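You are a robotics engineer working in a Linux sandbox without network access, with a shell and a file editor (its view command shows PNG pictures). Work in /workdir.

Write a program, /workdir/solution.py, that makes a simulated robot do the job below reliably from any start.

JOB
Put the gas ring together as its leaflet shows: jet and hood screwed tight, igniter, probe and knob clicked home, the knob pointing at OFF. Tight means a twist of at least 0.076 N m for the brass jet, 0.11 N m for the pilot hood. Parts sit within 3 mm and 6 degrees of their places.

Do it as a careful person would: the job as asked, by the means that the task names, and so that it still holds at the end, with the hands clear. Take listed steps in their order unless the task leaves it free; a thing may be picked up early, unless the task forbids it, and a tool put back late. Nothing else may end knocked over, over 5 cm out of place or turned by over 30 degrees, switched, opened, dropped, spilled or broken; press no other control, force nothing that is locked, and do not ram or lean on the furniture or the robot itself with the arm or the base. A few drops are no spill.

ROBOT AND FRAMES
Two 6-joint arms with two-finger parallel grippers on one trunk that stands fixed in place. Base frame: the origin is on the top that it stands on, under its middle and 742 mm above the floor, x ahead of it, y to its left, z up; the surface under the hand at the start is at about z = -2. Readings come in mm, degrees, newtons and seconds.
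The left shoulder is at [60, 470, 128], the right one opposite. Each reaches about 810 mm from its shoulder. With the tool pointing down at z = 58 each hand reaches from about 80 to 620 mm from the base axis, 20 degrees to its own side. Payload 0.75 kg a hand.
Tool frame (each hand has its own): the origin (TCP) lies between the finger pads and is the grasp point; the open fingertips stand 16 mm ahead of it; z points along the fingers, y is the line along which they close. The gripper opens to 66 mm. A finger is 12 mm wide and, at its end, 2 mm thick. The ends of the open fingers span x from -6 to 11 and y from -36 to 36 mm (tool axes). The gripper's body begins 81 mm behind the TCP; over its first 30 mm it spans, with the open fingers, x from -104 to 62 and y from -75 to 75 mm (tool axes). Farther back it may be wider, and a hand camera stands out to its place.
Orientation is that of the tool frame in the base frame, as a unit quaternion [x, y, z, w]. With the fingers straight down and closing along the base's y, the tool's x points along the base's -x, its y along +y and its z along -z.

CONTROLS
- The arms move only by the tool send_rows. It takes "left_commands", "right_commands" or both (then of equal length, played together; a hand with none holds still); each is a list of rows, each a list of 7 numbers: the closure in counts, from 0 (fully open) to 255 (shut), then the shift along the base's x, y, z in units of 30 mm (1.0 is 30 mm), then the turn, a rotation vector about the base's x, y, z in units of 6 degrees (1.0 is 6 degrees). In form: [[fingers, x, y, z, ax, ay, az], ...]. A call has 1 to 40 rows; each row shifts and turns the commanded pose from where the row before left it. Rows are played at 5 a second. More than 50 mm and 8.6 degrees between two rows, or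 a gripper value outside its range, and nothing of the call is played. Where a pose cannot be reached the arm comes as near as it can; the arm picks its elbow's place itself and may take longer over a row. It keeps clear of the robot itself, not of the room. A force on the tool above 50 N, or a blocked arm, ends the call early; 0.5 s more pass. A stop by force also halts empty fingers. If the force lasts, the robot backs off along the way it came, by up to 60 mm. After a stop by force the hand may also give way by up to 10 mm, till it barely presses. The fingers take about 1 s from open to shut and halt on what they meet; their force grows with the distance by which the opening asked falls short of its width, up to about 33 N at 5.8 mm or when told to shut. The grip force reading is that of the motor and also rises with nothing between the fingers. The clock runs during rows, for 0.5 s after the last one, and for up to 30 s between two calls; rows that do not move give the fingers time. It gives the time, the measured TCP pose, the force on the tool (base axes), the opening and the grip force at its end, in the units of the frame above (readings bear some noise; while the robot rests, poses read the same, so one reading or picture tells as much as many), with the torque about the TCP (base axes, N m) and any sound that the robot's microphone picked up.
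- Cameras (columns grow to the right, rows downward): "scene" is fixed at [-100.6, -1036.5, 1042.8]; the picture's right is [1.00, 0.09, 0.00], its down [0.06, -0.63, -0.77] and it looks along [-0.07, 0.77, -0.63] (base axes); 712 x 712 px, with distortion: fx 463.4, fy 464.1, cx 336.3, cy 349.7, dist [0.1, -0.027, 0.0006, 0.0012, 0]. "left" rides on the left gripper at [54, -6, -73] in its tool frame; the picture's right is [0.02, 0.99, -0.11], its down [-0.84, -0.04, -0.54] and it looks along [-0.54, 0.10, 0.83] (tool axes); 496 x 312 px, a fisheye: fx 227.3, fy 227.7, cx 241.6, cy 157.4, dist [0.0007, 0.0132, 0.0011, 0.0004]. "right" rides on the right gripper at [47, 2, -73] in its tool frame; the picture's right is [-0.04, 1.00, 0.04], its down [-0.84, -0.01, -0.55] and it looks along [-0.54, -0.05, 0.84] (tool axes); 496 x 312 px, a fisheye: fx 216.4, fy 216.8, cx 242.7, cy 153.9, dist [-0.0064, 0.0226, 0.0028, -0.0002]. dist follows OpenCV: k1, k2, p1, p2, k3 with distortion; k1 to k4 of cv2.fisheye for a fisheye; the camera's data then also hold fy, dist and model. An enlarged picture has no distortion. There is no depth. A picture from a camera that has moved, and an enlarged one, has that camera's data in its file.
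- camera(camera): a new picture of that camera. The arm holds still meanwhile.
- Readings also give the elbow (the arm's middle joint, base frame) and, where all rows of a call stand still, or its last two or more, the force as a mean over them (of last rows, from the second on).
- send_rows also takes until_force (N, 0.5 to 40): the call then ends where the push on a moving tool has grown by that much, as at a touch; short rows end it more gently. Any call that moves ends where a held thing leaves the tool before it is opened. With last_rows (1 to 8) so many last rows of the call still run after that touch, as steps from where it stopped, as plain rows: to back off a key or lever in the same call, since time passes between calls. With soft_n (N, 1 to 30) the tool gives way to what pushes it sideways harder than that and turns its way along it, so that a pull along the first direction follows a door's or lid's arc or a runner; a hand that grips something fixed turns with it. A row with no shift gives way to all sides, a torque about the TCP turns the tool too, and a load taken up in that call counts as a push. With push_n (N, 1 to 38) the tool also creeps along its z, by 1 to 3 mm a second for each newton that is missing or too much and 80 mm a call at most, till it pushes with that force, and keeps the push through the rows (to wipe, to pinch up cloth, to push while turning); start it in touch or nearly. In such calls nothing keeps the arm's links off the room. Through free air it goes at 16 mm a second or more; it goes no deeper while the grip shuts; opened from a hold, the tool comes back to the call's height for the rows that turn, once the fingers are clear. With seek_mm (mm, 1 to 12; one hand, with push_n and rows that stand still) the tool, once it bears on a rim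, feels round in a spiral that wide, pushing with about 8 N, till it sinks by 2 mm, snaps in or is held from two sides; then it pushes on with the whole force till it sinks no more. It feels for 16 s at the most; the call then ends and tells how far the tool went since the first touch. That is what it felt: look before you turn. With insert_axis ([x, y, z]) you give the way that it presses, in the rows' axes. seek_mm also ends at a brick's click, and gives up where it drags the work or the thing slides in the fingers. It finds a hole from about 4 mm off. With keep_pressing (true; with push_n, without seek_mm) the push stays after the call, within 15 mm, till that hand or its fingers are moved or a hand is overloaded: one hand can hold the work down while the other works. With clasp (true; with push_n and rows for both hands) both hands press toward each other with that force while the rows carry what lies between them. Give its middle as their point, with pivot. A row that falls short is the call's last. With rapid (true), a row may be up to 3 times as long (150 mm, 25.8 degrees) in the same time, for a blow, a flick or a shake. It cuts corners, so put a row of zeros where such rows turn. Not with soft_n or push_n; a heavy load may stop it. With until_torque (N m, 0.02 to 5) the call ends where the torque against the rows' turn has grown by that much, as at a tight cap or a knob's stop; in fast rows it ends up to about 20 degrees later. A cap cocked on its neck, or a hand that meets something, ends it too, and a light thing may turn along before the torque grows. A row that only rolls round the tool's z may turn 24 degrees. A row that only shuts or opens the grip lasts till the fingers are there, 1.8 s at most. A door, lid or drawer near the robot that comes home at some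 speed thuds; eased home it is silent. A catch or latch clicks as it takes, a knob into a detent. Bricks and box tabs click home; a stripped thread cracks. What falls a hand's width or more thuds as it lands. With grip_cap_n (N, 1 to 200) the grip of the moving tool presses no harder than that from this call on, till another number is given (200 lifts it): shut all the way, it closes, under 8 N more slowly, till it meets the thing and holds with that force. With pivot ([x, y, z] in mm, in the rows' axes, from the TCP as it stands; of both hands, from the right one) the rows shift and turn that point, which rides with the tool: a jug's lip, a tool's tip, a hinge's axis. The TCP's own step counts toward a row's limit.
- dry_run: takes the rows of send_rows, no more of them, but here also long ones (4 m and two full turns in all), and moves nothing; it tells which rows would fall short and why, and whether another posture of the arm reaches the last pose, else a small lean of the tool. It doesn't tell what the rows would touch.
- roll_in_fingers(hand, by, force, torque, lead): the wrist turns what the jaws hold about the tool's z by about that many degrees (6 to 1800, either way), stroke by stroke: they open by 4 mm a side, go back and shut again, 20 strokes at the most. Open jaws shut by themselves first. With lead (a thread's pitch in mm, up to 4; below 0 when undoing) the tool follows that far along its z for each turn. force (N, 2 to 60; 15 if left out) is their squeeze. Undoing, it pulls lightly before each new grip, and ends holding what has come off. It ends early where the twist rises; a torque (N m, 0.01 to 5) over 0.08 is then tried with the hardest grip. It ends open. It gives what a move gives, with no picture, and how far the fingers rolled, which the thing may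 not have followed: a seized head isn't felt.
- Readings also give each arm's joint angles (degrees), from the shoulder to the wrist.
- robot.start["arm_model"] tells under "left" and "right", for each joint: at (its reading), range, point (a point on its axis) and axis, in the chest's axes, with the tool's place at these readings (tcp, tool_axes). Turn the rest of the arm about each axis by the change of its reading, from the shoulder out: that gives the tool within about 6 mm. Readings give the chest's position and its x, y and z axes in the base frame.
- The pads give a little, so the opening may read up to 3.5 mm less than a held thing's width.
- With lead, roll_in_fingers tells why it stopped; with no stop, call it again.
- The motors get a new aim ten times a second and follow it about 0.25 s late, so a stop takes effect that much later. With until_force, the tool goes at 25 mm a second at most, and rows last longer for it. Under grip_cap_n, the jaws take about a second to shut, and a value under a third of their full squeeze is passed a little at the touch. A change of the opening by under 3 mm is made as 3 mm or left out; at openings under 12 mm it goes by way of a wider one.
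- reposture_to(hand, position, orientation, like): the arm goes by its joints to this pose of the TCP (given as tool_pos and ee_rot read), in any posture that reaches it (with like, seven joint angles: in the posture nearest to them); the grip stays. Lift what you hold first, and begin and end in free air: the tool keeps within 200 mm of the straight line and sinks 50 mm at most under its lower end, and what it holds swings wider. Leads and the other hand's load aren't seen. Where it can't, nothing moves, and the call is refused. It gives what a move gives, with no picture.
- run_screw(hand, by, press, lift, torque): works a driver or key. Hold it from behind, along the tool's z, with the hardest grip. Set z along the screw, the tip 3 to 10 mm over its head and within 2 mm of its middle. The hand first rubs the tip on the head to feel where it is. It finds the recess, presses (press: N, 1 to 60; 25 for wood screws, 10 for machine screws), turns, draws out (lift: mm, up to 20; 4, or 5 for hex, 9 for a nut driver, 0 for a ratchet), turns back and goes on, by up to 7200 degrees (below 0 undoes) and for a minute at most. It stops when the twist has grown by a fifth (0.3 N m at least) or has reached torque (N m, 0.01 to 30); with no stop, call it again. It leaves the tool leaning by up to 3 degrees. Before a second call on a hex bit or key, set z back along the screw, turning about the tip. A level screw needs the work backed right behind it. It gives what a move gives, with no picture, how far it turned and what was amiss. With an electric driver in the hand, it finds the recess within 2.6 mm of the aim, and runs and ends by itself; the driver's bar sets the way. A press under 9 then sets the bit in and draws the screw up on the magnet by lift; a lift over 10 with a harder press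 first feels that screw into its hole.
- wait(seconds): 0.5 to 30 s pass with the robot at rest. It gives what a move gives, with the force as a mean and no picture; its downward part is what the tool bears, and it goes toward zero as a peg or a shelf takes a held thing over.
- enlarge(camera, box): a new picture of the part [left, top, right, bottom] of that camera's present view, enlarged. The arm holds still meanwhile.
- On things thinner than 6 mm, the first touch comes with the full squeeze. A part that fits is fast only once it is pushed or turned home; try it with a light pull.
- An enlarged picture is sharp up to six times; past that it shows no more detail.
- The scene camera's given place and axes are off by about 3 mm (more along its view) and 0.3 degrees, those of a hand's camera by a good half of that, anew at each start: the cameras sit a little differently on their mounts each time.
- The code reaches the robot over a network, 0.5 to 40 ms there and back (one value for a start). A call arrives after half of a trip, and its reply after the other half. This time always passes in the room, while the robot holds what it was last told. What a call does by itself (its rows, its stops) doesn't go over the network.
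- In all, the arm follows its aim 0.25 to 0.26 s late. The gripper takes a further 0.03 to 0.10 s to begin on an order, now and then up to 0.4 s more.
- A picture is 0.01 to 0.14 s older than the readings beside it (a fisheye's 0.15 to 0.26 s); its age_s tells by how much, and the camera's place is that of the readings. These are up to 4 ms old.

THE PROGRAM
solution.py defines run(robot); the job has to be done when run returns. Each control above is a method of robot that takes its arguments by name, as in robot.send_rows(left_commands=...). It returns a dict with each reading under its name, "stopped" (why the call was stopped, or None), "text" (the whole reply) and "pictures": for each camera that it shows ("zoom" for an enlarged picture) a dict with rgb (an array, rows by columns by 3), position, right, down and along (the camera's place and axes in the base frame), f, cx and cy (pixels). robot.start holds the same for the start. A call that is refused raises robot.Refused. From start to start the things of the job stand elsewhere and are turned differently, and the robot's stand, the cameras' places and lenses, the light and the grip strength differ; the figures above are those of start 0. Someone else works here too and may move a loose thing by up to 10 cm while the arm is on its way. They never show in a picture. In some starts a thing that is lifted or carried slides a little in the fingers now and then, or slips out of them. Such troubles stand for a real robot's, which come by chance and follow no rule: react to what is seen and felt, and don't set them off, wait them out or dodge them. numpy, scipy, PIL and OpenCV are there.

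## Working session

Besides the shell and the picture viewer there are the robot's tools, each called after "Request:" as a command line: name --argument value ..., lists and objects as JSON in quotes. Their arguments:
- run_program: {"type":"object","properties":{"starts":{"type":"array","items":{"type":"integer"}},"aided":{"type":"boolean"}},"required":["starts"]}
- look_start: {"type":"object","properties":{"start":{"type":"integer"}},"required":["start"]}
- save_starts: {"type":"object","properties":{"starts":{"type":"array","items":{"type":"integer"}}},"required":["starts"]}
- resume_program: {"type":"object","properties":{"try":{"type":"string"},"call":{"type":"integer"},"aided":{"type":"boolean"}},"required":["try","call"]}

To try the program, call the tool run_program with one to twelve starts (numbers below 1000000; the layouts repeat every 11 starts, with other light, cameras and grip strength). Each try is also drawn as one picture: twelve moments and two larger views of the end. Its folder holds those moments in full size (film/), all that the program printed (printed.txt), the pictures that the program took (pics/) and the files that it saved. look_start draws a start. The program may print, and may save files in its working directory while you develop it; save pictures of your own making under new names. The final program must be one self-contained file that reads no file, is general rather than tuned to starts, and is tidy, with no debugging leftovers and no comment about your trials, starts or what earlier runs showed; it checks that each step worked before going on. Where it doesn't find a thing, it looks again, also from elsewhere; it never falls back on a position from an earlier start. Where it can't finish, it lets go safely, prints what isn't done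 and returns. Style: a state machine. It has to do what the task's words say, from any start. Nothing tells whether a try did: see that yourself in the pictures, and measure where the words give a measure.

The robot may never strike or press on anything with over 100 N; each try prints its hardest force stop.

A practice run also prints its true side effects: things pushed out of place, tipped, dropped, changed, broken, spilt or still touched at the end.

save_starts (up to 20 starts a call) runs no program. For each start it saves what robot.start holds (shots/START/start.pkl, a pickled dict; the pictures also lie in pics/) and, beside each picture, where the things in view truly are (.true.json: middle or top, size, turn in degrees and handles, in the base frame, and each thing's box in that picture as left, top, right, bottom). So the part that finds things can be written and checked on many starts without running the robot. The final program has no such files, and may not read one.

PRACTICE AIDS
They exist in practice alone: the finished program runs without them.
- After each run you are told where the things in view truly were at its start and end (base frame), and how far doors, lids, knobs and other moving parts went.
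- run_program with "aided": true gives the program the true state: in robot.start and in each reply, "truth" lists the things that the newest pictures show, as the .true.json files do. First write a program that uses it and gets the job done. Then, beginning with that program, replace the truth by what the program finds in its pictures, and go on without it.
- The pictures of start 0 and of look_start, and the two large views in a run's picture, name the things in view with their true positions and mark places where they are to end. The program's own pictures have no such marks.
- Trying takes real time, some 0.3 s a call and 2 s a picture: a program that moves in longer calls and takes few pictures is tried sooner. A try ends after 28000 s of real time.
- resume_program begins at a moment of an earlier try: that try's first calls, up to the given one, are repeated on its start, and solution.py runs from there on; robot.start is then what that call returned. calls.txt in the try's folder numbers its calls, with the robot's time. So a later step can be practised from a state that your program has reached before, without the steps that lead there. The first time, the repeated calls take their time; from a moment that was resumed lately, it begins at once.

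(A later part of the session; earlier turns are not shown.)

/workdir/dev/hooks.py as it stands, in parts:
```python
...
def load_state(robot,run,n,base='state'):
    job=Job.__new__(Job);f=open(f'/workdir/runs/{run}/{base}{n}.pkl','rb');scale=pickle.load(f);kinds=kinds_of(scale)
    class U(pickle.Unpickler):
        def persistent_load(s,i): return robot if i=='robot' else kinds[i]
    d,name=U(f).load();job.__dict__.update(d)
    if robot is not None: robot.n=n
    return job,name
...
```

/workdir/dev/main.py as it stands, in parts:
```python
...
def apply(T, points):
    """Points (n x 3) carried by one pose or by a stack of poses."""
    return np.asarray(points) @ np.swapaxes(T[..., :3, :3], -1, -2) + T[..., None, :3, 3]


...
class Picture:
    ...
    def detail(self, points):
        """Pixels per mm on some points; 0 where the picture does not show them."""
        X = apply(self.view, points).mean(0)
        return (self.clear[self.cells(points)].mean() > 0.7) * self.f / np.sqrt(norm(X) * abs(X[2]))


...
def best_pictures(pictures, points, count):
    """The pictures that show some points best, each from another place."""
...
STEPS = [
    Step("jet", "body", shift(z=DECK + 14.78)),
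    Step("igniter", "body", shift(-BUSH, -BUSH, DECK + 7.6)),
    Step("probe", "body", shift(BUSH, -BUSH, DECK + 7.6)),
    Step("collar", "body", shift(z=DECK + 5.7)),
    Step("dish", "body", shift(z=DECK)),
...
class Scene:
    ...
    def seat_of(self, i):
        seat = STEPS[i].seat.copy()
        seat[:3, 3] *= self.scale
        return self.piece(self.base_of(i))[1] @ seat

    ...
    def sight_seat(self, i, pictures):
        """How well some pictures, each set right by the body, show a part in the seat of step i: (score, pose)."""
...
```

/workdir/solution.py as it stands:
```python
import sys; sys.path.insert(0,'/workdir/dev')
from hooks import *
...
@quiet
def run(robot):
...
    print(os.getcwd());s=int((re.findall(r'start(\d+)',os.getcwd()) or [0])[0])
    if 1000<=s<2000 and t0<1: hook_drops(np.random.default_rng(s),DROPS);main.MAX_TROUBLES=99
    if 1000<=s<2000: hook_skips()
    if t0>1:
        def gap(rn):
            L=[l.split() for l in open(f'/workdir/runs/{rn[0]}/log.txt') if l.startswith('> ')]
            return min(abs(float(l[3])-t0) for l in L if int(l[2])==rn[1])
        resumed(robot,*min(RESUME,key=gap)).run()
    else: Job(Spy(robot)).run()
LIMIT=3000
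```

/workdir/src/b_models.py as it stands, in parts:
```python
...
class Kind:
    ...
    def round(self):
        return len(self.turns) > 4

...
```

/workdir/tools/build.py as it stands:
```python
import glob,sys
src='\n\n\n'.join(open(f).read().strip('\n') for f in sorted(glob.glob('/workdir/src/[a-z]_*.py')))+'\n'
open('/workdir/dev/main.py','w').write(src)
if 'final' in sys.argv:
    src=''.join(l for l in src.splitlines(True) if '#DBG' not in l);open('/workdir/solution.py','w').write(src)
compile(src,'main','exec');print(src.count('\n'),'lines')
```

```bash
cd /workdir && sed -n 420,650p src/h_job.py
```

```text
        arm.creep(shift(z=3) @ goal, -UP, foot, (2, 6))
        arm.creep(shift(z=-3) @ goal, -UP, foot, (1.5, 1.5), 0.2, 3.5)
        print("   set", err(self.move.target, self.held_pose), arm.force)  #DBG
        return self.release

    def seat(self):
        """Look, let the part down into its seat, and look again; try anew where it has not gone in."""
        arm, kind, scene, i = self.arm, self.part.kind, self.scene, self.move.seat
        for probe in PROBES:
            if kind.name == "support":  # its foot shows best against the bare deck
                arm.glide(scene.seat_of(i) @ shift(0, 22, kind.hover) @ self.grasp)
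                self.see_held()
                arm.glide(scene.seat_of(i) @ shift(z=kind.hover) @ self.grasp)
            else:
                self.see_held()
            self.see_seat(i)
            goal = kind.nearest(scene.seat_of(i), self.move.target) @ shift(*probe) @ self.grasp
            foot = inv(self.grasp)[:3, 3]
            if np.isinf(arm.strain(goal)) and np.isinf(arm.strain(shift(z=kind.hover) @ goal)):
                break
            far = norm((goal - arm.tool)[:2, 3]) > 14
            arm.glide(shift(z=kind.hover - 3 * (not far)) @ goal)
            if far:
                continue
            arm.creep(shift(z=kind.depth + 1.5) @ goal, -UP, foot, (2, 6))
            arm.centre(goal, foot)
            print("   entry", err(goal @ inv(self.grasp), self.held_pose), arm.force)  #DBG
            beyond = 3 if kind.proud else 0.3
            if not self.suspects():
                slack = beyond + min(kind.entered, kind.proud + 2.5) - 0.7
                arm.lower(shift(z=-beyond) @ goal, foot, slack, kind.catch, kind.wiggle, 1.5 * (kind.name in CLICKS))
            print("   down", err(goal @ inv(self.grasp), self.held_pose), arm.force, self.snaps)  #DBG
            if not self.holding():
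                break
            self.see_held()
            misfit = scene.misfit(i, self.held_pose)
            print("   SEAT", kind.name, np.array(scene.misfit(i, self.held_pose)))  #DBG
            self.part.fast = self.clicked()
            if misfit.high < kind.entered and misfit.aside < 10 and misfit.tilt_deg < 15 or self.part.fast:
                self.part.seat = i
                return self.fasten if self.move.final and square(kind, self.grasp) else self.release
            arm.creep(shift(z=kind.hover) @ goal, UP, foot, (4, 8))
            if self.suspects():
                break
        raise Trouble(f"the {kind.name} did not go into its seat")

    def fasten(self):
        """Screw or push the part home."""
        part, name = self.part, self.part.kind.name
        if name in TWISTS:
            part.fast = self.screw(TWISTS[name])
        if name in CLICKS:
            part.fast = self.click() or part.fast
        if name in ("hood", "knob") and part.fast:
            self.turn_true()
        return self.release

    def screw(self, twist):
        """One stroke of the wrist, with a grip that slips before the thread can strip; tells whether the part is tight."""
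        arm, stiff = self.arm, 0
        grip = 19 if self.count("strokes") < 7 else 33
        while arm.q[5] < UPPER_LIMITS[5] - 16 * DEG:
            free = np.median([0.04] * 5 + self.twists)
            arm.roll(4 if stiff else 16, grip)
            self.twists.append(arm.twist)
            stiff = stiff + 1 if arm.twist - free > 0.055 else 0
            if stiff: print("   stiff", round(arm.q[5] / DEG), np.array([free, arm.twist]), grip, np.array(self.scene.misfit(self.step, self.held_pose)), arm.force)  #DBG
            if arm.twist - free > MARGIN * twist:
                for _ in range(2):
                    arm.roll(0.4, grip)
                    self.twists.append(arm.twist)
                print("   tight?", np.array(self.twists[-3:]))  #DBG
                if np.mean(self.twists[-3:]) - free > MARGIN * twist:
                    return True
            grip += 3 * (stiff > 1)
        print("   stroke", np.round(np.array(self.twists[-19:]) * 100).astype(int), np.array(self.scene.misfit(self.step, self.held_pose)), arm.force)  #DBG
        return False

    def click(self):
        """Push and wiggle the part until it is heard to snap in."""
        arm, most = self.arm, 23 if self.part.fast else 38
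        for _ in range(16):
            if self.clicked() or arm.force[2] > most or self.scene.misfit(self.step, self.held_pose).high < -3:
                break
            arm.press(3)
            if not self.clicked():
                arm.wiggle(self.part.kind.wiggle, inv(self.grasp)[:3, 3])
            print("   press", np.array(self.scene.misfit(self.step, self.held_pose)), arm.force, self.snaps)  #DBG
        return self.clicked()

    def skew(self):
        """By how many degrees the held knob is turned from OFF, or the cross under the held hood from the body."""
        scene = self.scene
        self.see_seat(self.step)
        if self.part.kind.name == "knob":
            self.see_held()
            return scene.misfit(self.step, self.held_pose).turn_deg
        return log(inv(scene.body) @ scene.seat_of(self.step))[5] / DEG

    def turn_true(self):
        """Point the knob at OFF, or bring back the cross, which tightening the hood has turned in its play."""
        arm = self.arm
        arm.unload()
        for _ in range(5):
            error = self.skew()
            print("   skew", round(error, 1), arm.twist)  #DBG
            if abs(error) < 1.2 or abs(arm.q[5] + error * DEG) > UPPER_LIMITS[5] + 4 * DEG:
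                break
            arm.roll(error)

    def release(self):
        """Take the push off, open the fingers and draw them back."""
        arm, part = self.arm, self.part
        arm.set_jaws(0 if self.holding() else arm.width)
        arm.unload()
        part.pose, self.grasp = self.held_pose, None
        if part.seat is not None and not part.kind.proud:
            part.pose = part.kind.nearest(self.scene.seat_of(part.seat), part.pose)
        arm.jaws(min(part.kind.opening, part.kind.widths[self.move.style] + 14))
        self.back_out()
        return self.check if part.seat == self.step and (part.fast or not part.kind.proud) else self.plan

    def check(self):
        """See that the part sits in its place; only then is the step done."""
        scene, part = self.scene, self.part
        self.see_seat(self.step)
        part.pose = part.kind.nearest(scene.seat_of(self.step), part.pose)
        if not self.see_part(8) and not part.fast:
            return self.search
        misfit = scene.misfit(self.step, part.pose)
        print("   CHECK", part.kind.name, np.array(misfit), np.array([log(T)[5] / DEG for i, T in scene.mounted.items() if i in (3, 5)]))  #DBG
        down = part.fast or misfit.aside < 3 and misfit.high < part.kind.entered and misfit.tilt_deg < 7
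        if down and abs(misfit.turn_deg) < (3.5 if part.fast else 6):
            scene.loose.remove(part)
            scene.put(self.step, scene.seat_of(self.step) @ rz(misfit.turn_deg))
            self.counts.clear()
            self.twists.clear()
            if part.kind.name == "support" and (part.score < 0.6 or misfit.high > 3) or not scene.todo:
                return self.inspect
        return self.plan

    def inspect(self):
        """See from three sides that the heads and supports, which only rest in their seats, are all there and down."""
        scene = self.scene
        pictures = self.look_round(scene.body[:3, 3] + 75 * UP, 125)
        for i in [i for i in scene.mounted if STEPS[i].name in ("head", "support")]:
            score, pose = scene.sight_seat(i, pictures)
            if (score < 0.36 or scene.misfit(i, pose).high > 4) and self.repairs < MAX_REPAIRS:
                print(f"inspect: a {STEPS[i].name} is not in its seat")
                self.repairs += 1
                self.step, self.part = i, scene.unmount(i)
                break
        return self.plan

    # ---- states: trouble and the end

    def repair(self):
        """Take one of the parts that may have popped out back into the work, to be pushed home again."""
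        scene, steps = self.scene, self.suspects()
        self.step = steps[self.repairs % len(steps)]
        self.repairs += 1
        self.part = scene.unmount(self.step)
        self.part.fast = True
        return self.plan

    def recover(self):
        """Get clear, find the body again, and go on from what the hand holds."""
        arm, scene = self.arm, self.scene
        if scene.body is None:
            self.glimpse, self.pictures = None, []
            return self.survey if self.counts["surveys"] < MAX_SURVEYS else self.finish
        if self.grasp is not None and self.clicked():
            self.part.seat, self.part.fast = self.move.seat, True
        if self.grasp is not None and self.part.seat is not None:
            return self.release
        lost = self.grasp is not None and not self.holding()
        if lost:
            self.part.pose, self.part.seat, self.grasp = shift(*arm.tool[:2, 3], scene.table), None, None
        arm.glide(arm.tool_at(raised(arm, arm.tool, max(arm.tool[2, 3], scene.table + 170), REACH)))
        if lost:
            return self.search
        self.find_body_again()
        if self.grasp is None:
            if self.part in scene.loose:
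                self.blame_grasp()
            return self.plan
        style, intent = self.part.kind.nearest_grasp(self.grasp)
        self.move = self.move._replace(style=style, intent=intent)
        router = Router(scene, self.arms, self.part)
        again = self.count("recoveries") % (4 if self.part.kind.name == "support" else 2) and not self.suspects()
        move = router.next_move(self.step, self.move) if again else None
        move = move or router.next_move(self.step, self.move, set_down=True)
        self.move = move or self.move
        return self.carry if move else self.finish

    def find_body_again(self):
        arm, scene = self.arm, self.scene
        for T in varied(arm, viewpoints(arm, scene.centre, (300, 360), Terrain(Terrain.uncharted() + 40, FIXTURES.hulls), 24), 4):
            self.travel(arm, T, np.inf)
            picture = arm.picture(scene.centre, 230)
            if self.grasp is not None:
                picture.blank(self.part.kind.shape, self.held_pose)
            fit = max(locate(picture, scene.assembly, scene.body, 110), find_body(scene.assembly, [picture]), key=SCORE)
            prior = shift(z=scene.table - fit.pose[2, 3]) @ level(fit.pose)
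            fit = picture.fit(scene.assembly, prior, spread(prior, (10, 10, 0.3), (0.05, 0.05, 3)), fit.pose)
            print("   body again", round(fit.score, 2), err(scene.body, fit.pose))  #DBG
            if fit.score > 0.5:
                scene.put(None, fit.pose)
                return

    def finish(self):
        """Put down what is still held, take the hands away and say what is left to do."""
        with suppress(Trouble, self.robot.Refused):
            if self.grasp is not None:
                self.arm.creep(shift(z=self.scene.table - self.held_pose[2, 3]) @ self.arm.tool, -UP, PAD, (3, 8))
        with suppress(Trouble, self.robot.Refused):
            if self.grasp is not None:
                self.release()
        for arm in self.arms:
            with suppress(Trouble, self.robot.Refused):
                self.park(arm)
        left = ", ".join(STEPS[i].name for i in self.scene.todo)
        print(f"Not done: {left}." if left else "The gas ring is assembled.")


def run(robot):
    Job(robot).run()
```

```bash
cd /workdir && cat src/c_vision.py
```

```text
# ------------------------------------------------------------------ vision

# score: the share of a shape's visible edges that the picture bears out; samples: how many points those edges have.
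Fit = namedtuple("Fit", "pose score samples information")
SCORE = attrgetter("score")


def spread(pose, shifts, degrees, frame=None):
    """Covariance, in a thing's own axes, of its errors along and about the axes of a frame (upright by default)."""
    T = inv(pose) @ (shift(*pose[:3, 3]) if frame is None else frame)
    A = np.kron(np.eye(2), T[:3, :3])
    A[:3, 3:] = np.cross(T[:3, 3], T[:3, :3].T).T
    A *= np.r_[shifts, np.multiply(degrees, DEG)]
    return A @ A.T


def camera_pose(data):
    T = shift(*data["position"])
    T[:3, :3] = Rotation.from_matrix(np.c_[data["right"], data["down"], data["along"]]).as_matrix()
    return T


class Picture:
    """An enlarged (pinhole) picture of a hand camera."""

    def __init__(self, data, arm):
        self.arm, self.camera_read = arm, camera_pose(data)
        self.f, self.centre = data["f"], np.array([data["cx"], data["cy"]])
        self.rgb = data["rgb"]
        self.fingers = finger_shape(arm.width)
        self.update()

    def blank(self, shape, pose):
        """Treat a held thing like the fingers, as hiding what lies behind it."""
        self.fingers = Shape(*self.fingers.hulls).join(shape, inv(self.tool) @ pose)

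    def smooth(self):
        return cv2.GaussianBlur(self.rgb.astype(np.float32) + 25, (0, 0), 0.8)

    def update(self):
        """Take the camera's pose from the arm's present calibration."""
        arm = self.arm
        self.tool = arm.tool_at(solve(arm.shoulder, self.camera_read @ inv(arm.given_mount)))
        self.camera = self.tool @ arm.mount
        self.view = inv(self.camera)

    def project(self, points):
        X = apply(self.view, points)
        return self.f * X[..., :2] / np.maximum(X[..., 2:], 1e-3) + self.centre

    def shows(self, points, screens=()):
        """Which points lie in the picture and are hidden neither by the fingers nor by a (shape, pose) screen."""
        pixels = self.project(points)
        shown = (pixels > 3).all(1) & (pixels < np.array(self.rgb.shape[1::-1]) - 4).all(1)
        for shape, pose in [(self.fingers, self.tool), *screens]:
            back = inv(pose)
            shown[shown] = ~shape.hides((back @ self.camera)[:3, 3], apply(back, points[shown]), 0.4)
        return shown

    def samples(self, shape, pose, screens=()):
        """The visible edge points of a shape, their pixels and their normals in the picture."""
        eye = (inv(pose) @ self.camera)[:3, 3]
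        points, directions, seen = shape.outline(eye)
        pixels = self.project(apply(pose, points))
        tangents = self.project(apply(pose, points + 0.01 * directions)) - pixels
        length = norm(tangents, axis=1)
        seen &= length * norm(points - eye, axis=1) > 0.002 * self.f
        seen[seen] = ~shape.hides(eye, points[seen], -0.08)
        seen[seen] = self.shows(apply(pose, points[seen]), screens)
        return points[seen], pixels[seen], tangents[seen, ::-1] * (-1, 1) / length[seen, None]

    def edges_near(self, pixels, normals, reach):
        """Offsets and strengths of the picture's edges along each normal."""
        steps = np.arange(-reach - 2, reach + 3)
        smooth, colour = self.smooth(), 0
        for aside in range(-2, 3):
            at = (pixels + aside * normals[:, ::-1] * (1, -1))[:, None] + steps[:, None] * normals[:, None]
            colour += cv2.remap(smooth, at.astype(np.float32), None, cv2.INTER_LINEAR, borderMode=cv2.BORDER_REPLICATE)
        contrast = norm(np.log(colour[:, 3:-1] / colour[:, 1:-3]), axis=2)
        slope = norm(colour[:, 2:] - colour[:, :-2], axis=2)
        a, b, c = slope[:, :-2], slope[:, 1:-1], slope[:, 2:]
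        peak = (b > a) & (b >= c) & (contrast > 0.05)
        offsets = steps[2:-2] + np.where(peak, 0.5 * (a - c) / np.minimum(a - 2 * b + c, -1e-9), 0)
        return offsets, peak * contrast ** 2 / (contrast ** 2 + 0.15 ** 2)

    def fit(self, shape, prior, covariance, start=None, screens=(), reach=12):
        """Draw a shape's edges onto the picture's, by soft matches that are narrowed step by step."""
        pose, pull = prior if start is None else start, inv(covariance)
        stages = ((reach, reach / np.array([2, 2, 3, 3, 4])), (6, (2.5, 2, 1.5, 1.5, 1.2)), (3, (1, 0.9, 0.8, 0.8)))
        for span, sigmas in stages:
            points, pixels, normals = self.samples(shape, pose, screens)
            if len(points) < 8:
                return Fit(prior, 0.0, 0, pull)
            offsets, strength = self.edges_near(pixels, normals, span)
            for sigma in sigmas:
                gaps = offsets - ((self.project(apply(pose, points)) - pixels) * normals).sum(1, keepdims=True)
                match = strength * np.exp(-0.5 * (gaps / sigma) ** 2)
                total = match.sum(1) + 1e-9
                weight = total / (total + 0.15)
                T = self.view @ pose
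                X = apply(T, points)
                slope = (np.c_[normals, -(normals * X[:, :2]).sum(1) / X[:, 2]] * self.f / X[:, 2:]) @ T[:3, :3]
                J = np.c_[slope, np.cross(points, slope)] / sigma
                information = J.T @ (J * weight[:, None]) + pull
                push = J.T @ (weight * (match * gaps).sum(1) / total / sigma) - pull @ log(inv(prior) @ pose)
                pose = pose @ exp(np.linalg.solve(information, push))
        return Fit(pose, weight.sum() / (len(weight) + 4), len(weight), information)

    CELL = 3

    @cached_property
    def edge_maps(self):
        """Coarse maps of edge strength, from 0 to 255, for twelve directions."""
        gx, gy = (cv2.Sobel(np.log(self.smooth()), cv2.CV_32F, i, 1 - i) / 4 for i in (1, 0))
        a, b, power = (gx * gx - gy * gy).sum(2), 2 * (gx * gy).sum(2), (gx * gx + gy * gy).sum(2) + 1e-9
        maps = []
        for k in np.arange(12, dtype=np.float32) * np.pi / 6:
            edge = np.maximum((a * np.cos(k) + b * np.sin(k)) / power, 0) ** 3 * power / (power + 0.12 ** 2)
            edge = cv2.dilate(edge, np.ones((self.CELL, self.CELL)))[::self.CELL, ::self.CELL]
            maps.append(cv2.GaussianBlur(edge, (0, 0), 0.7))
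        return np.round(255 * np.array(maps)).astype(np.uint8)

    @cached_property
    def tints(self):
        """Coarse maps of log(red / green), log(blue / green) and log(green)."""
        levels = np.log(cv2.GaussianBlur(self.rgb.astype(np.float32) + 10, (0, 0), 1.3))[::self.CELL, ::self.CELL]
        return np.dstack([levels[..., ::2] - levels[..., 1:2], levels[..., 1]])

    def cells(self, points):
        """Rows and columns of points in the coarse maps."""
        pixels = np.clip(np.round(self.project(points) / self.CELL), 0, np.array(self.tints.shape[1::-1]) - 1).astype(int)
        return pixels[..., 1], pixels[..., 0]

    def beside(self, hulls):
        """A coarse map of where neither one of these solids nor the picture's border is."""
        mask = np.zeros(self.tints.shape[:2], np.uint8)
        mask[1:-1, 1:-1] = 1
        for hull in hulls:
            corners = np.clip(self.project(hull) / self.CELL, -9000, 9000)
            if apply(self.view, hull)[:, 2].min() > 0:
                cv2.fillConvexPoly(mask, cv2.convexHull(corners.astype(np.int32)), 0)
        return mask > 0

    @cached_property
    def clear(self):
        return self.beside([apply(self.tool, hull[:12]) for hull in self.fingers.hulls])

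    def coloured(self, colour, cells=...):
        tints = self.tints[cells] - self.arm.table_tint
        return ((tints > colour[0]) & (tints < colour[1])).all(-1) & self.clear[cells]

    def share(self, colour, points):
        """How many of the points (..., n, 3) have that colour."""
        return self.coloured(colour, self.cells(points)).mean(-1)

    def halo(self, points, margin=4.0):
        """Points just outside the outline that these points have in the picture."""
        ray = points.mean(0) - self.camera[:3, 3]
        ways = np.cross(ray, circle(1, 0, 14) @ self.camera[:3, :3].T)
        ways /= norm(ways, axis=1, keepdims=True)
        return points[(points @ ways.T).argmax(0)] + margin * ways

    def vote(self, shape, pose, shifts, screens=()):
        """The best of these shifts of a shape by its outline: (score, pose)."""
        points, _, normals = self.samples(shape, shift(*shifts.mean(0)) @ pose, screens)
        some = slice(None, None, len(points) // 150 + 1)
        directions = np.round(np.arctan2(normals[some, 1], normals[some, 0]) * 12 / np.pi).astype(int) % 12
        at = self.cells(apply(pose, points[some]) + shifts[:, None])
        votes = (self.edge_maps[directions, *at] * self.clear[at]).sum(1) / 255 / (len(directions) + 10)
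        return votes.max(), shift(*shifts[votes.argmax()]) @ pose

    def search(self, shape, poses, reach_mm, screens=()):
        """Slide a shape's outlines over the picture; gives (score, pose) for each pose, the best first."""
        r = min(int(reach_mm * self.f / norm((poses[0] - self.camera)[:3, 3]) / self.CELL) + 1, 90)
        maps = np.pad(self.edge_maps / np.float32(255), ((0, 0), (r, r + 1), (r, r + 1)))
        found = []
        for pose in poses:
            _, pixels, normals = self.samples(shape, pose, screens)
            votes = np.zeros((2 * r + 1, 2 * r + 1), np.float32)
            directions = np.round(np.arctan2(normals[:, 1], normals[:, 0]) * 12 / np.pi).astype(int) % 12
            for (x, y), k in zip(np.round(pixels / self.CELL).astype(int), directions):
                votes += maps[k, y:y + 2 * r + 1, x:x + 2 * r + 1]
            step = (np.array(np.unravel_index(votes.argmax(), votes.shape))[::-1] - r) * self.CELL
            depth = apply(self.view @ pose, [shape.middle])[0, 2]
            found.append((votes.max() / (len(pixels) + 10), shift(*self.camera[:3, :2] @ step * depth / self.f) @ pose))
        return sorted(found, key=lambda item: -item[0])

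    def match(self, kind, guesses, reach_mm, shifts, degrees, frame=None, screens=()):
        """The best fit of a part near some guesses, of which the first is the likeliest."""
        poses = [guess @ spin for guess in guesses for spin in kind.spins]
        first = self.search(kind.marked, poses[:len(kind.spins)], reach_mm, screens)[:2]
        others = self.search(kind.marked, poses[len(kind.spins):], reach_mm, screens)[:3 + len(guesses) // 5] if len(guesses) > 1 else []
        fits = []
        for k, (_, start) in enumerate(first + others):
            prior = min(poses, key=lambda pose: norm((pose - start)[:, :3]) + abs((self.view @ (pose - start))[2, 3]))
            fit = self.fit(kind.marked, prior, spread(prior, shifts, degrees, frame), start, screens, 9)
            fits.append((fit.score + 0.03 * (k < len(first)), fit))
        best = max(fits, key=lambda item: item[0])[1]
        if kind.round:
            spin = inv(best.pose) @ guesses[0]
            best = best._replace(pose=best.pose @ turn(2, np.arctan2(spin[1, 0] - spin[0, 1], spin[0, 0] + spin[1, 1])))
        return best

    def likeness(self, points, other, moved, play):
        """How well the edges at some points agree with those that another picture has within play of the moved points."""
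        steps = np.arange(-play, play + 0.1, 0.5)
        a = np.sqrt(self.edge_maps[:, *self.cells(points[None])] / 255)
        b = np.sqrt(other.edge_maps[:, *other.cells(moved + box(steps, steps, (0,))[:, None])] / 255)
        a, b = a - a.mean(0), b - b.mean(0)
        return ((a * b).sum((0, 2)) / (norm(a) * norm(b, axis=(0, 2)) + 1e-9)).max()

    def detail(self, points):
        """Pixels per mm on some points; 0 where the picture does not show them."""
        X = apply(self.view, points).mean(0)
        return (self.clear[self.cells(points)].mean() > 0.7) * self.f / np.sqrt(norm(X) * abs(X[2]))


def table_tint(pictures):
    """The table is the greenest large thing in view."""
    tints = np.vstack([picture.tints[picture.clear] for picture in pictures])
    rough = np.median(tints[tints[:, 0] < np.percentile(tints[:, 0], 20)], axis=0)
    return np.median(tints[abs(tints - rough)[:, :2].max(1) < 0.06], axis=0)


def best_pictures(pictures, points, count):
    """The pictures that show some points best, each from another place."""
    rays = [picture.camera[:3, 3] - points.mean(0) for picture in pictures]
    merits = [picture.detail(points) * np.sqrt(abs(ray[2]) / norm(ray)) for picture, ray in zip(pictures, rays)]
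    chosen = []
    for i in np.argsort(merits)[::-1]:
        if merits[i] > max(0.5, 0.45 * max(merits)) and all(norm(rays[i] - rays[k]) > 20 for k in chosen):
            chosen.append(i)
    return [pictures[i] for i in chosen[:count]]


def locate(picture, shape, guess, reach_mm):
    """Fit a large shape whose pose is known only roughly."""
    poses = [guess @ rz(a) @ shift(z=z) for a in range(-9, 10, 3) for z in (-14, 0, 14)]
    starts = [pose for _, pose in picture.search(shape, poses, reach_mm)[:3]]
    for _ in range(2):
        best = max((picture.fit(shape, T, spread(T, [20] * 3, [8] * 3)) for T in starts), key=SCORE)
        starts = [best.pose]
    return best


def find_body(shape, pictures):
    """The best fit of the body, a bright cream box on the green table, in pictures of uncalibrated cameras."""
    deck = box(np.linspace(-86, 152, 8), (-86, -48, 48, 86), (DECK,))
    around = np.vstack([box((-120, 185), (-85, -30, 30, 85), (15,)), box((-85, -25, 32, 90, 150), (-120, 120), (15,))])
    headings, guesses = rz(range(0, 180, 10)), []
    for picture in pictures:
        grid = box(range(40, 620, 15), picture.tool[1, 3] + np.arange(-450, 451, 15), (0,))
        merits = np.array([sum(picture.share(colour, apply(T, points) + grid[:, None])
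                               for colour, points in ((CREAM, deck), (BRIGHT, deck), (TABLE, around))) for T in headings])
        for _ in range(2):
            i, k = np.unravel_index(merits.argmax(), merits.shape)
            guesses.append((merits.max(), picture, shift(*grid[k]) @ headings[i]))
            merits[:, norm(grid - grid[k], axis=1) < 70] = 0
    best = Fit(WORLD, 0.0, 0, None)
    for _, picture, pose in sorted(guesses, key=lambda guess: -guess[0])[:12]:
        middle = pose @ shift(32.6)
        fit = max((locate(picture, shape, T, 50) for T in middle @ rz([-10, 10, 170, 190]) @ shift(-32.6)), key=SCORE)
        fit = max((locate(picture, shape, T, 8) for T in fit.pose @ rz([0, 90, 180, 270])), key=SCORE)
        near = norm((fit.pose - picture.camera)[:3, 3]) < 520 and fit.pose[2, 2] > 0.97
        print("   guess", np.array([_, fit.score, near]), fit.pose[:3, 3])  #DBG
        best = max(best, fit, key=SCORE) if near else best
        if best.score > 0.68:
            break
    return best


PATCH = box(range(-24, 24, 2), range(-24, 24, 2), (0,))


def candidates(kind, pictures, patches, attitudes, grounds, tinted):
    """Places on some patches with the colour and outline of a part: (votes, pose, picture), the best first.

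    tinted is the share of the part that may be off its colour, as metal is where it mirrors the table.
    """
    hits = []
    for patch in patches:
        for picture in best_pictures(pictures, patch + PATCH[::35] + kind.shape.middle * UP, 3):
            if not picture.share(kind.colour, apply(shift(*patch) @ attitudes[0], kind.core) + PATCH[::5, None]).any():
                continue
            for pose in shift(*patch) @ attitudes:
                shifts = PATCH[picture.share(kind.colour, apply(pose, kind.core) + PATCH[:, None]) + tinted > 0.85]
                halos = picture.halo(apply(pose, kind.shape.corners)) + shifts[:, None]
                shifts = shifts[sum(picture.share(colour, halos) for colour in grounds) > 0.25]
                if len(shifts):
                    hits.append((*picture.vote(kind.shape, pose, shifts), picture))
    return sorted(hits, key=lambda hit: -hit[0])


def confirm(kind, pose, pictures, grounds, tinted, screens):
    """Try a part's pose on those pictures in which nothing hides it; gives their scores and a better pose."""
    scores = []
    for picture in pictures:
        if picture.shows(apply(pose, kind.core), screens).mean() < 0.6:
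            continue
        start = picture.search(kind.shape, [pose], 5, screens)[0][1]
        fit = picture.fit(kind.shape, pose, spread(pose, (5, 5, 0.5), (0.5, 0.5, 5)), start, screens, 6)
        pose = fit.pose if fit.score > 0.4 else pose
        halo = picture.halo(apply(fit.pose, kind.shape.corners))
        scores.append(fit.score * min(1, tinted + picture.share(kind.colour, apply(fit.pose, kind.core)))
                      * min(1, 0.55 + 0.6 * sum(picture.share(colour, halo) for colour in grounds)))
    return scores, pose


def detect(kind, pictures, patches, attitudes, grounds, tinted, screens, tries):
    """Look for a kind of part that lies on surfaces of some colours; gives (score, pose) for each place."""
    found, tried = [], []
    for _, pose, picture in candidates(kind, pictures, patches, attitudes, grounds, tinted):
        fresh = sum(norm(pose[:3, 3] - other) < 14 for other in tried) < 2
        if len(found) < tries and fresh and picture.shows(apply(pose, kind.core), screens).mean() > 0.6:
            tried.append(pose[:3, 3])
            views = [picture, *best_pictures(pictures, apply(pose, kind.shape.corners), 3)[::-1]]
            scores, pose = confirm(kind, pose, views, grounds, tinted, screens)
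            found.append((sum(scores) / max(len(scores), 2.2), pose))
    return found


def hunt(kind, pictures, places, known):
    """Find by its colour alone a large dark part that lies in any way at one of many places: (score, pose).

    A swarm of poses is narrowed down to the one that best fills a patch of that colour beside the known solids.
    """
    charts = []
    for picture in pictures:
        wooden = (picture.tints - picture.arm.table_tint) @ (1, -1, 0) > 0.37
        dark = ndimage.binary_dilation(picture.coloured(kind.colour) & ~wooden)
        charts.append((2 * dark.astype(np.int8) - 1) * (picture.clear & picture.beside(known)))

    def evidence(points):
        votes = np.array([chart[picture.cells(points)] for chart, picture in zip(charts, pictures)])
        return np.where(points[..., 2] > places[:, 2].min() - 8, votes.sum(0) / (abs(votes).sum(0) + 1), -1)

    rng = np.random.default_rng(0)
    inside = np.vstack([rng.dirichlet([0.1] * len(hull), 24) @ hull for hull in kind.shape.hulls])
    outside = (inside[::4, None] + box((-14, 14), (-12, 12), (-14, 14))).reshape(-1, 3)
    centres = rng.choice(places[np.argsort(evidence(places))[-3000:]], 40000)
    turns = Rotation.random(len(centres), rng)
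    for step in 14 * 0.85 ** np.arange(16):
        poses = np.tile(WORLD, (len(centres), 1, 1))
        poses[:, :3, :3], poses[:, :3, 3] = turns.as_matrix(), centres - turns.apply(inside.mean(0))
        scores = evidence(apply(poses, inside)).mean(1) - np.maximum(evidence(apply(poses, outside)), 0).mean(1)
        best = np.argsort(scores)[-200:].repeat(20)
        centres = rng.normal(centres[best], step / 2)
        turns = Rotation.from_rotvec(rng.normal(0, step / 25, centres.shape)) * turns[best]
    return scores.max(), poses[scores.argmax()]


def settle(kind, guess, pictures, screens):
    """Find from near pictures how a part lies at about the place of a guess, level or leaning: (score, pose)."""
    place = np.r_[apply(guess, [kind.shape.middle])[0, :2], apply(guess, kind.shape.corners)[:, 2].min()]
    rests = kind.rests + [guess] * all(rest[2, :3] @ guess[2, :3] < 0.95 for rest in kind.rests)
    leans = [exp([0, 0, 0, *axis]) for ring in range(1 + int(kind.shape.radius / 25))
             for axis in circle(15 * DEG * ring, 0, max(6 * ring, 1))]
    options = []
    for rest, first in itertools.product(rests, range(len(pictures))):
        poses = (np.array(leans)[:, None] @ kind.attitudes(rest)).reshape(-1, 4, 4)
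        poses[:, :3, 3] += place - apply(poses, kind.shape.corners).min(1) * UP
        for _, pose in pictures[first].search(kind.shape, poses, 16, screens)[:2]:
            record = []
            for k in range(2 * len(pictures)):
                fit = pictures[(first + k) % len(pictures)].match(kind, [pose], 9 - k, [6 - k] * 3, [8 - k] * 3, screens=screens)
                jump = norm(apply(fit.pose - pose, kind.core), axis=1).mean()  # small where the pictures agree
                record.append((fit.score / (1 + (jump / 6) ** 3), fit.samples))
                pose = fit.pose if fit.score > 0.3 else pose
            scores, samples = np.transpose(record[len(pictures):])
            options.append(((scores - 0.35) @ samples, scores @ samples / (samples.sum() + 10), pose))
    return max(options, key=lambda option: option[0])[1:]
```

```bash
cd /workdir && cat > dev/t35.py <<'E'
# sight_seat on recorded look_round pictures
import sys,glob; sys.path.insert(0,'/workdir/dev')
from hooks import *
for run,n in (('038_start45',None),('038_start48',867),('038_start41',905)):
    n=n or max(int(f.split('stock')[-1][:-4]) for f in glob.glob(f'runs/{run}/stock*'))
    job,_=load_state(None,run,n,'stock');sc=job.scene;print(run,sorted(sc.mounted))
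    for i in range(6,16):
        ps=best_pictures(job.pictures, apply(sc.seat_of(i), sc.kinds[STEPS[i].name].shape.corners), 3)
        print([round(float(p.detail(apply(sc.seat_of(i), sc.kinds[STEPS[i].name].shape.corners))),2) for p in ps],end='')
        print(round(sc.sight_seat(i,job.pictures)[0],2))
E
python3 tools/build.py && timeout 500 python3 dev/t35.py 2>&1 | cut -c1-170
```

```text
2325 lines
038_start45 [0, 1, 2, 3, 4, 5, 6, 7, 8, 9]
[]   sight 6 [] [] [0. 0. 0. 0. 0. 0.]
0.5
[]   sight 7 [] [] [0. 0. 0. 0. 0. 0.]
0.5
[]   sight 8 [] [] [0. 0. 0. 0. 0. 0.]
0.5
[]   sight 9 [] [] [0. 0. 0. 0. 0. 0.]
0.5
[]   sight 10 [] [] [0. 0. 0. 0. 0. 0.]
0.5
[]   sight 11 [] [] [0. 0. 0. 0. 0. 0.]
0.5
[]   sight 12 [] [] [0. 0. 0. 0. 0. 0.]
0.5
[]   sight 13 [] [] [0. 0. 0. 0. 0. 0.]
0.5
[]   sight 14 [] [] [0. 0. 0. 0. 0. 0.]
0.5
[0.9]   sight 15 [0.56] [79] [ 0.   -0.42 -1.04 -4.45 -0.99  3.4 ]
0.55
038_start48 [0, 1, 2, 3, 4, 5, 9]
[]   sight 6 [] [] [0. 0. 0. 0. 0. 0.]
0.5
[]   sight 7 [] [] [0. 0. 0. 0. 0. 0.]
0.5
[]   sight 8 [] [] [0. 0. 0. 0. 0. 0.]
0.5
[1.21]   sight 9 [0.45] [136] [ 0.22  0.2   0.22  4.32 -2.37  0.  ]
0.45
[]   sight 10 [] [] [0. 0. 0. 0. 0. 0.]
0.5
[]   sight 11 [] [] [0. 0. 0. 0. 0. 0.]
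0.5
[]   sight 12 [] [] [0. 0. 0. 0. 0. 0.]
0.5
[1.47]   sight 13 [0.46] [85] [-0.44  1.34 -4.32 -1.28 -3.54  0.91]
0.46
[]   sight 14 [] [] [0. 0. 0. 0. 0. 0.]
0.5
[]   sight 15 [] [] [0. 0. 0. 0. 0. 0.]
0.5
038_start41 [0, 1, 2, 3, 4, 5, 6, 8, 9]
[]   sight 6 [] [] [0. 0. 0. 0. 0. 0.]
0.5
[]   sight 7 [] [] [0. 0. 0. 0. 0. 0.]
0.5
[]   sight 8 [] [] [0. 0. 0. 0. 0. 0.]
0.5
[]   sight 9 [] [] [0. 0. 0. 0. 0. 0.]
0.5
[]   sight 10 [] [] [0. 0. 0. 0. 0. 0.]
0.5
[]   sight 11 [] [] [0. 0. 0. 0. 0. 0.]
0.5
[]   sight 12 [] [] [0. 0. 0. 0. 0. 0.]
0.5
[]   sight 13 [] [] [0. 0. 0. 0. 0. 0.]
0.5
[]   sight 14 [] [] [0. 0. 0. 0. 0. 0.]
0.5
[]   sight 15 [] [] [0. 0. 0. 0. 0. 0.]
0.5
```

```bash
cd /workdir && cat src/d_arm.py && cat dev/full.py && cat tools/ev.py
```

```text
# -------------------------------------------------------------------- arms

SLACK = np.array([0.2, 0.9, 0.45, 0.18, 0.28, 0.18]) * DEG  # half the joints' friction band
STIFFNESS = np.array([100.0, 205, 200, 30, 100, 6]) * 1000  # N mm per radian
TOUCH = 9.5  # N: an upward force that the joints' friction does not explain
FULL_GRIP = 200  # N: lifts the cap on the grip
# Points on the hand, and how far the robot keeps them from its mast's axis.
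BUMPERS = np.array([(0, -34, -9, 70), (0, 34, -9, 70), (0, -63, -101, 44), (0, 63, -101, 44), (-87, 0, -159, 40), (0, 0, -124, 73)])


class Arm:
    """One arm with its gripper and camera.

    q holds the joint angles as read, aim those that are commanded.  The true
    angles differ from q by constant offsets, which calibration finds.
    """

    def __init__(self, robot, side):
        self.robot, self.side = robot, side
        start = robot.start
        self.shoulder = np.add(start["arm_model"][side]["point"][1], np.round(start["chest position"]))
        self.offsets, self.stand = np.zeros(6), np.eye(4)
        self.mounts_read = []
        self.calm = True
        self.closure, self.grip = 0.0, FULL_GRIP
        self.snaps = 0  # parts that were heard to snap in while this arm moved, less those heard to pop out
        self.note(start)
        self.aim = self.q
        self.lens = start["pictures"][side]
        self.mount = self.given_mount = inv(self.tool) @ camera_pose(self.lens)

    def note(self, reply):
        T = shift(*reply[self.side + "_tool_pos"])
        T[:3, :3] = Rotation.from_quat(reply[self.side + "_ee_rot"]).as_matrix()
        self.q = solve(self.shoulder, T)
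        self.width = reply[self.side + "_width"]
        self.force = np.array(reply[self.side + "_ft_force"])
        self.twist = -T[:3, 2] @ reply[self.side + "_ft_torque"]  # against a clockwise roll
        heard = reply["text"].partition("heard:")[2]
        self.snaps += heard.count("snap") - heard.count("pop")

    def tool_at(self, q):
        return self.stand @ links(self.shoulder, q + self.offsets)[1]

    @property
    def tool(self):
        return self.tool_at(self.q)

    def joints(self, T):
        return solve(self.shoulder, inv(self.stand) @ T) - self.offsets

    def strain(self, T):
        """A cost of tool poses: infinite out of reach, high near the joints' limits, the mast or the shoulder."""
        q, foot = self.joints(T), self.shoulder[:2]
        out = (T[..., :3, 3] - HAND * T[..., :3, 2])[..., :2] - foot
        along = np.clip(-out @ foot / (out * out).sum(-1), 0, 1)
        forearm = norm(foot + along[..., None] * out, axis=-1, keepdims=True) - 60
        points = apply(links(self.shoulder, q)[1], BUMPERS[:, :3])[..., :2]
        hand = (np.minimum(norm(points, axis=-1), norm(points - foot, axis=-1) - 78) - BUMPERS[:, 3]).min(-1, keepdims=True)
        room = np.concatenate([np.minimum(q - LOWER_LIMITS, UPPER_LIMITS - q) / DEG, forearm / 2, hand], -1)
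        squeeze = np.clip(1 - room / 15, 0, 1)
        return np.where(room.min(-1) < 0, np.inf, (squeeze + 2 * squeeze ** 3).sum(-1))

    def zoom(self, centre, half):
        """A picture of a square of the camera's view."""
        if not self.calm:
            self.note(self.robot.wait(seconds=0.5))
            self.calm = True
        size = np.array(self.lens["rgb"].shape[1::-1])
        half = np.clip(half, 42, size[1] / 2)
        centre = np.clip(centre, half, size - half)
        data = self.robot.enlarge(camera=self.side, box=np.r_[centre - half, centre + half].tolist())["pictures"]["zoom"]
        self.mounts_read.append(log(inv(links(self.shoulder, self.q)[1]) @ camera_pose(data)))
        return Picture(data, self)

    def picture(self, point, radius):
        """A picture of the ball of that radius round a point."""
        X = apply(inv(self.tool @ self.mount), [point])[0]
        aside = norm(X[:2]) + 1e-9
        centre = X[:2] / aside * np.arctan2(aside, X[2]) * self.lens["f"] + (self.lens["cx"], self.lens["cy"])
        return self.zoom(centre, np.arctan2(radius, norm(X)) * self.lens["f"])

    def panorama(self):
        """A wide picture, and overlapping sharper ones of what lies beyond the fingertips."""
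        return [self.zoom((self.lens["cx"] + aside, 0), half) for aside, half in ((0, np.inf), (-95, 72), (0, 88), (95, 72))]

    def command(self, aim):
        """The pose to command so that the arm sags to these joint angles."""
        reach = norm((links(self.shoulder, aim)[1] @ shift(z=-130))[:2, 3] - self.shoulder[:2])
        return links(self.shoulder, aim - np.array([0, reach / 310, 0.4, 0, 0, 0]) * DEG)[1]

    def play(self, aims, grip=FULL_GRIP):
        """Command these joint angles one after the other."""
        rows = []
        for aim in aims:
            A, B = self.command(self.aim), self.command(aim)
            step = np.r_[(B - A)[:3, 3] / 30, log(B @ inv(A))[3:] / (6 * DEG)]
            n = int(max(norm(step[:3]) / 1.65, norm(step[3:]) / 1.42)) + 1
            rows += [[self.closure, *(step / n).round(5).tolist()]] * n
            self.aim = aim
        for i in range(0, len(rows), 40):
            options = {} if grip == self.grip else {"grip_cap_n": grip}
            reply = self.robot.send_rows(**{self.side + "_commands": rows[i:i + 40]}, **options)
            self.grip = grip
            self.note(reply)
            self.calm = False
            if reply["stopped"]:
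                self.aim = self.q
                raise Trouble(f"the {self.side} arm was stopped: {reply['stopped']}")

    def rest(self):
        self.play([self.aim])

    def set_jaws(self, opening):
        self.closure = float(np.clip(255 * (1 - opening / 66), 0, 255))

    def jaws(self, opening):
        self.set_jaws(opening)
        self.rest()

    def follow(self, path):
        """Go through joint angles in free air, leading each joint by its friction."""
        aims, start, q, lead = [], self.q, self.q, np.clip(self.aim - self.q, -SLACK, SLACK)
        for goal in path:
            lead = np.clip(lead + 5 * (goal - q), -SLACK, SLACK)
            aims.append(goal + lead)
            q = goal
        self.play(aims + aims[-1:])
        dragged = (abs(lead) >= SLACK) & (abs(self.q - start) > SLACK)
        self.aim = self.q + np.where(dragged, lead, np.clip(self.aim - self.q, -SLACK, SLACK))

    def line(self, start, end, pace):
        """Joint angles along a straight line between two tool poses."""
        move = log(inv(start) @ end)
        n = int(max(norm(move[:3]) / pace, norm(move[3:]) / (8 * DEG))) + 1
        return self.joints(np.array([start @ exp(move * k / n) for k in range(1, n + 1)]))

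    def glide(self, T, pace=15):
        self.follow(self.line(self.tool, T, pace))

    def joint_step(self, step, twist=np.zeros(3), tip=PAD):
        """The change of the joints that shifts the tool and turns it about the point tip (tool frame)."""
        J = jacobian(self.shoulder, self.q + self.offsets)
        return np.linalg.solve(J, np.r_[step - np.cross(twist, self.tool[:3, :3] @ tip), twist])

    def error(self, goal, tip):
        """The way from the point tip (tool frame) to its place at a tool pose."""
        return (goal - self.tool)[:3] @ np.r_[tip, 1]

    def reversal(self, way):
        """What takes the load off the joints and carries them through their friction, if going that way turns them back."""
        lead, change = self.aim - self.q, self.joint_step(30 * way)
        return (lead @ change < 0) * (np.clip(np.clip(lead, -SLACK, SLACK) + change, -0.8 * SLACK, 0.8 * SLACK) - lead)

    def creep(self, goal, way, tip, pace=(2, 10), gain=0.5, lag=22.0):
        """Go along the unit vector way to a tool pose in short steps that keep the point tip on its line.

        Ends early where the hand bears on something or lags that far behind.  Gives the distance that is left.
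        """
        behind, error, lead = 0.0, self.error(goal, tip), self.reversal(way)
        while error @ way > 0.6 and behind < lag and (self.force[2] < TOUCH or way[2] > 0):
            left = error @ way
            step = min(np.clip(0.35 * left, *pace), max(left, 1.0))
            twist = 0.7 * gain * log(goal @ inv(self.tool))[3:]
            self.play([self.aim + lead + self.joint_step(gain * (error - left * way) + step * way, twist, tip)])
            error, lead = self.error(goal, tip), 0
            behind = max(0.0, behind + step - 1.3 * (left - error @ way))
        return error @ way

    def centre(self, goal, tip):
        """Bring the point tip right over its place, without going down."""
        for _ in range(6):
            error = self.error(goal, tip) * (1, 1, 0)
            if norm(error) < 0.55 or self.force[2] > TOUCH:
                break
            self.play([self.aim + self.joint_step(0.55 * error)])

    def flex(self, force, tip=PAD):
        """How far the command must shift for the point tip to push harder by that force."""
        J = jacobian(self.shoulder, self.q)
        return np.r_[force, np.cross(self.tool[:3, :3] @ tip, force)] @ J / STIFFNESS

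    def press(self, newtons):
        self.play([self.aim + self.flex(-newtons * UP)])

    def wiggle(self, degrees, tip):
        """Twist to and fro about the upright through the point tip, which takes the friction out of a close fit."""
        axis = shift(*apply(self.tool, [tip])[0])
        path = self.joints(axis @ rz(degrees * np.array([1, 2, 1, 0, -1, -2, -1, 0]) / 2) @ inv(axis) @ self.tool)
        self.play(np.clip(path, LOWER_LIMITS - 5 * DEG, UPPER_LIMITS + 5 * DEG) + self.aim - self.q)

    def lower(self, goal, tip, slack, catch, degrees, firmer):
        """Creep down to within slack of a pose.

        Where the point tip sticks no farther than catch from its line, it is pushed
        toward that and wiggled, and each time pressed down by firmer newtons more.
        """
        sideways, snaps = np.zeros(6), self.snaps
        for _ in range(6):
            if self.creep(goal, -UP, tip, (2, 3.5), 0.3) < slack:
                break
            error = self.error(goal, tip) * (1, 1, 0)
            print("   stuck", self.error(goal, tip), self.force)  #DBG
            if norm(error) > catch or self.snaps != snaps:
                break
            push = self.flex(0.9 * error / max(norm(error), 0.8), tip)
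            sideways += push
            self.play([self.aim + push + self.flex(-firmer * UP) * (self.force[2] < 17)])
            self.wiggle(degrees, tip)
        if sideways.any():
            self.play([self.aim - sideways])
            self.creep(goal, -UP, tip, (2, 3.5), 0.3)

    def unload(self):
        for _ in range(6):
            if self.force[2] < 8:
                break
            self.press(0.6 * (3 - self.force[2]))

    def roll(self, degrees, grip=FULL_GRIP):
        """Turn the wrist alone; clockwise, as seen along the fingers, is above 0."""
        steps = np.linspace(0, degrees * DEG, int(abs(degrees) / 8.2) + 2)[1:]
        self.play(self.aim + steps[:, None] * np.eye(6)[5], grip)
import sys; sys.path.insert(0,'/workdir/dev')
from hooks import *
RESUME=[];REAL=6500;DROPS=lambda name:{'head':.35,'support':.45,'dish':.3}.get(name,.6)
@quiet
def run(robot):
    hook_fits();t0=robot.start['time'];UNTIL[0]=lambda job,state:job.robot.last['time']>LIMIT+t0 or time.time()-T0>REAL
    print(os.getcwd());s=int((re.findall(r'start(\d+)',os.getcwd()) or [0])[0])
    if 1000<=s<2000 and t0<1: hook_drops(np.random.default_rng(s),DROPS);main.MAX_TROUBLES=99
    if 1000<=s<2000: hook_skips()
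    if t0>1:
        def gap(rn):
            L=[l.split() for l in open(f'/workdir/runs/{rn[0]}/log.txt') if l.startswith('> ')]
            return min(abs(float(l[3])-t0) for l in L if int(l[2])==rn[1])
        resumed(robot,*min(RESUME,key=gap)).run()
    else: Job(Spy(robot)).run()
import sys,re
for r in sys.argv[1:]:
    print('==',r);last='';name='';tries=0
    for l in open(f'/workdir/runs/{r}/log.txt'):
        l=re.sub(r' +',' ',l.rstrip())
        if l.startswith('> '):
            last=l.split()[2]
            if l.split()[1] in('search','recover','survey','repair','examine_'): print(l.split()[1],last,end='; ')
            if l.split()[1]=='seat': tries=0
        elif l.startswith('PLAN'):
            w=l.split();print(('\n'+w[1]+':' if w[1]!=name else ''),f'{w[5]}{w[4]}>{w[7][:2]}{w[8][0]}/{w[10]}',end=' ');name=w[1]
        elif l.startswith(' SEAT'):
            tries+=1
            if tries>1: print(f'try{tries}@{last}',end=' ')
        elif l.startswith(' CHECK'): print('ok',end=' ')
        elif 'out of reach' in l: print('R:'+re.search(r'\(row \d+: (.{0,28})',l)[1][-9:],end=' ')
        elif re.match(r'[a-z_]+: |DROP|SKIP| settled|Traceback|\w+Error',l) or re.match(r' \[\d+ ',l) and "['heard: snap']" not in l: print('{'+l.strip()[:90]+'}',end=' ')
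    print()
```

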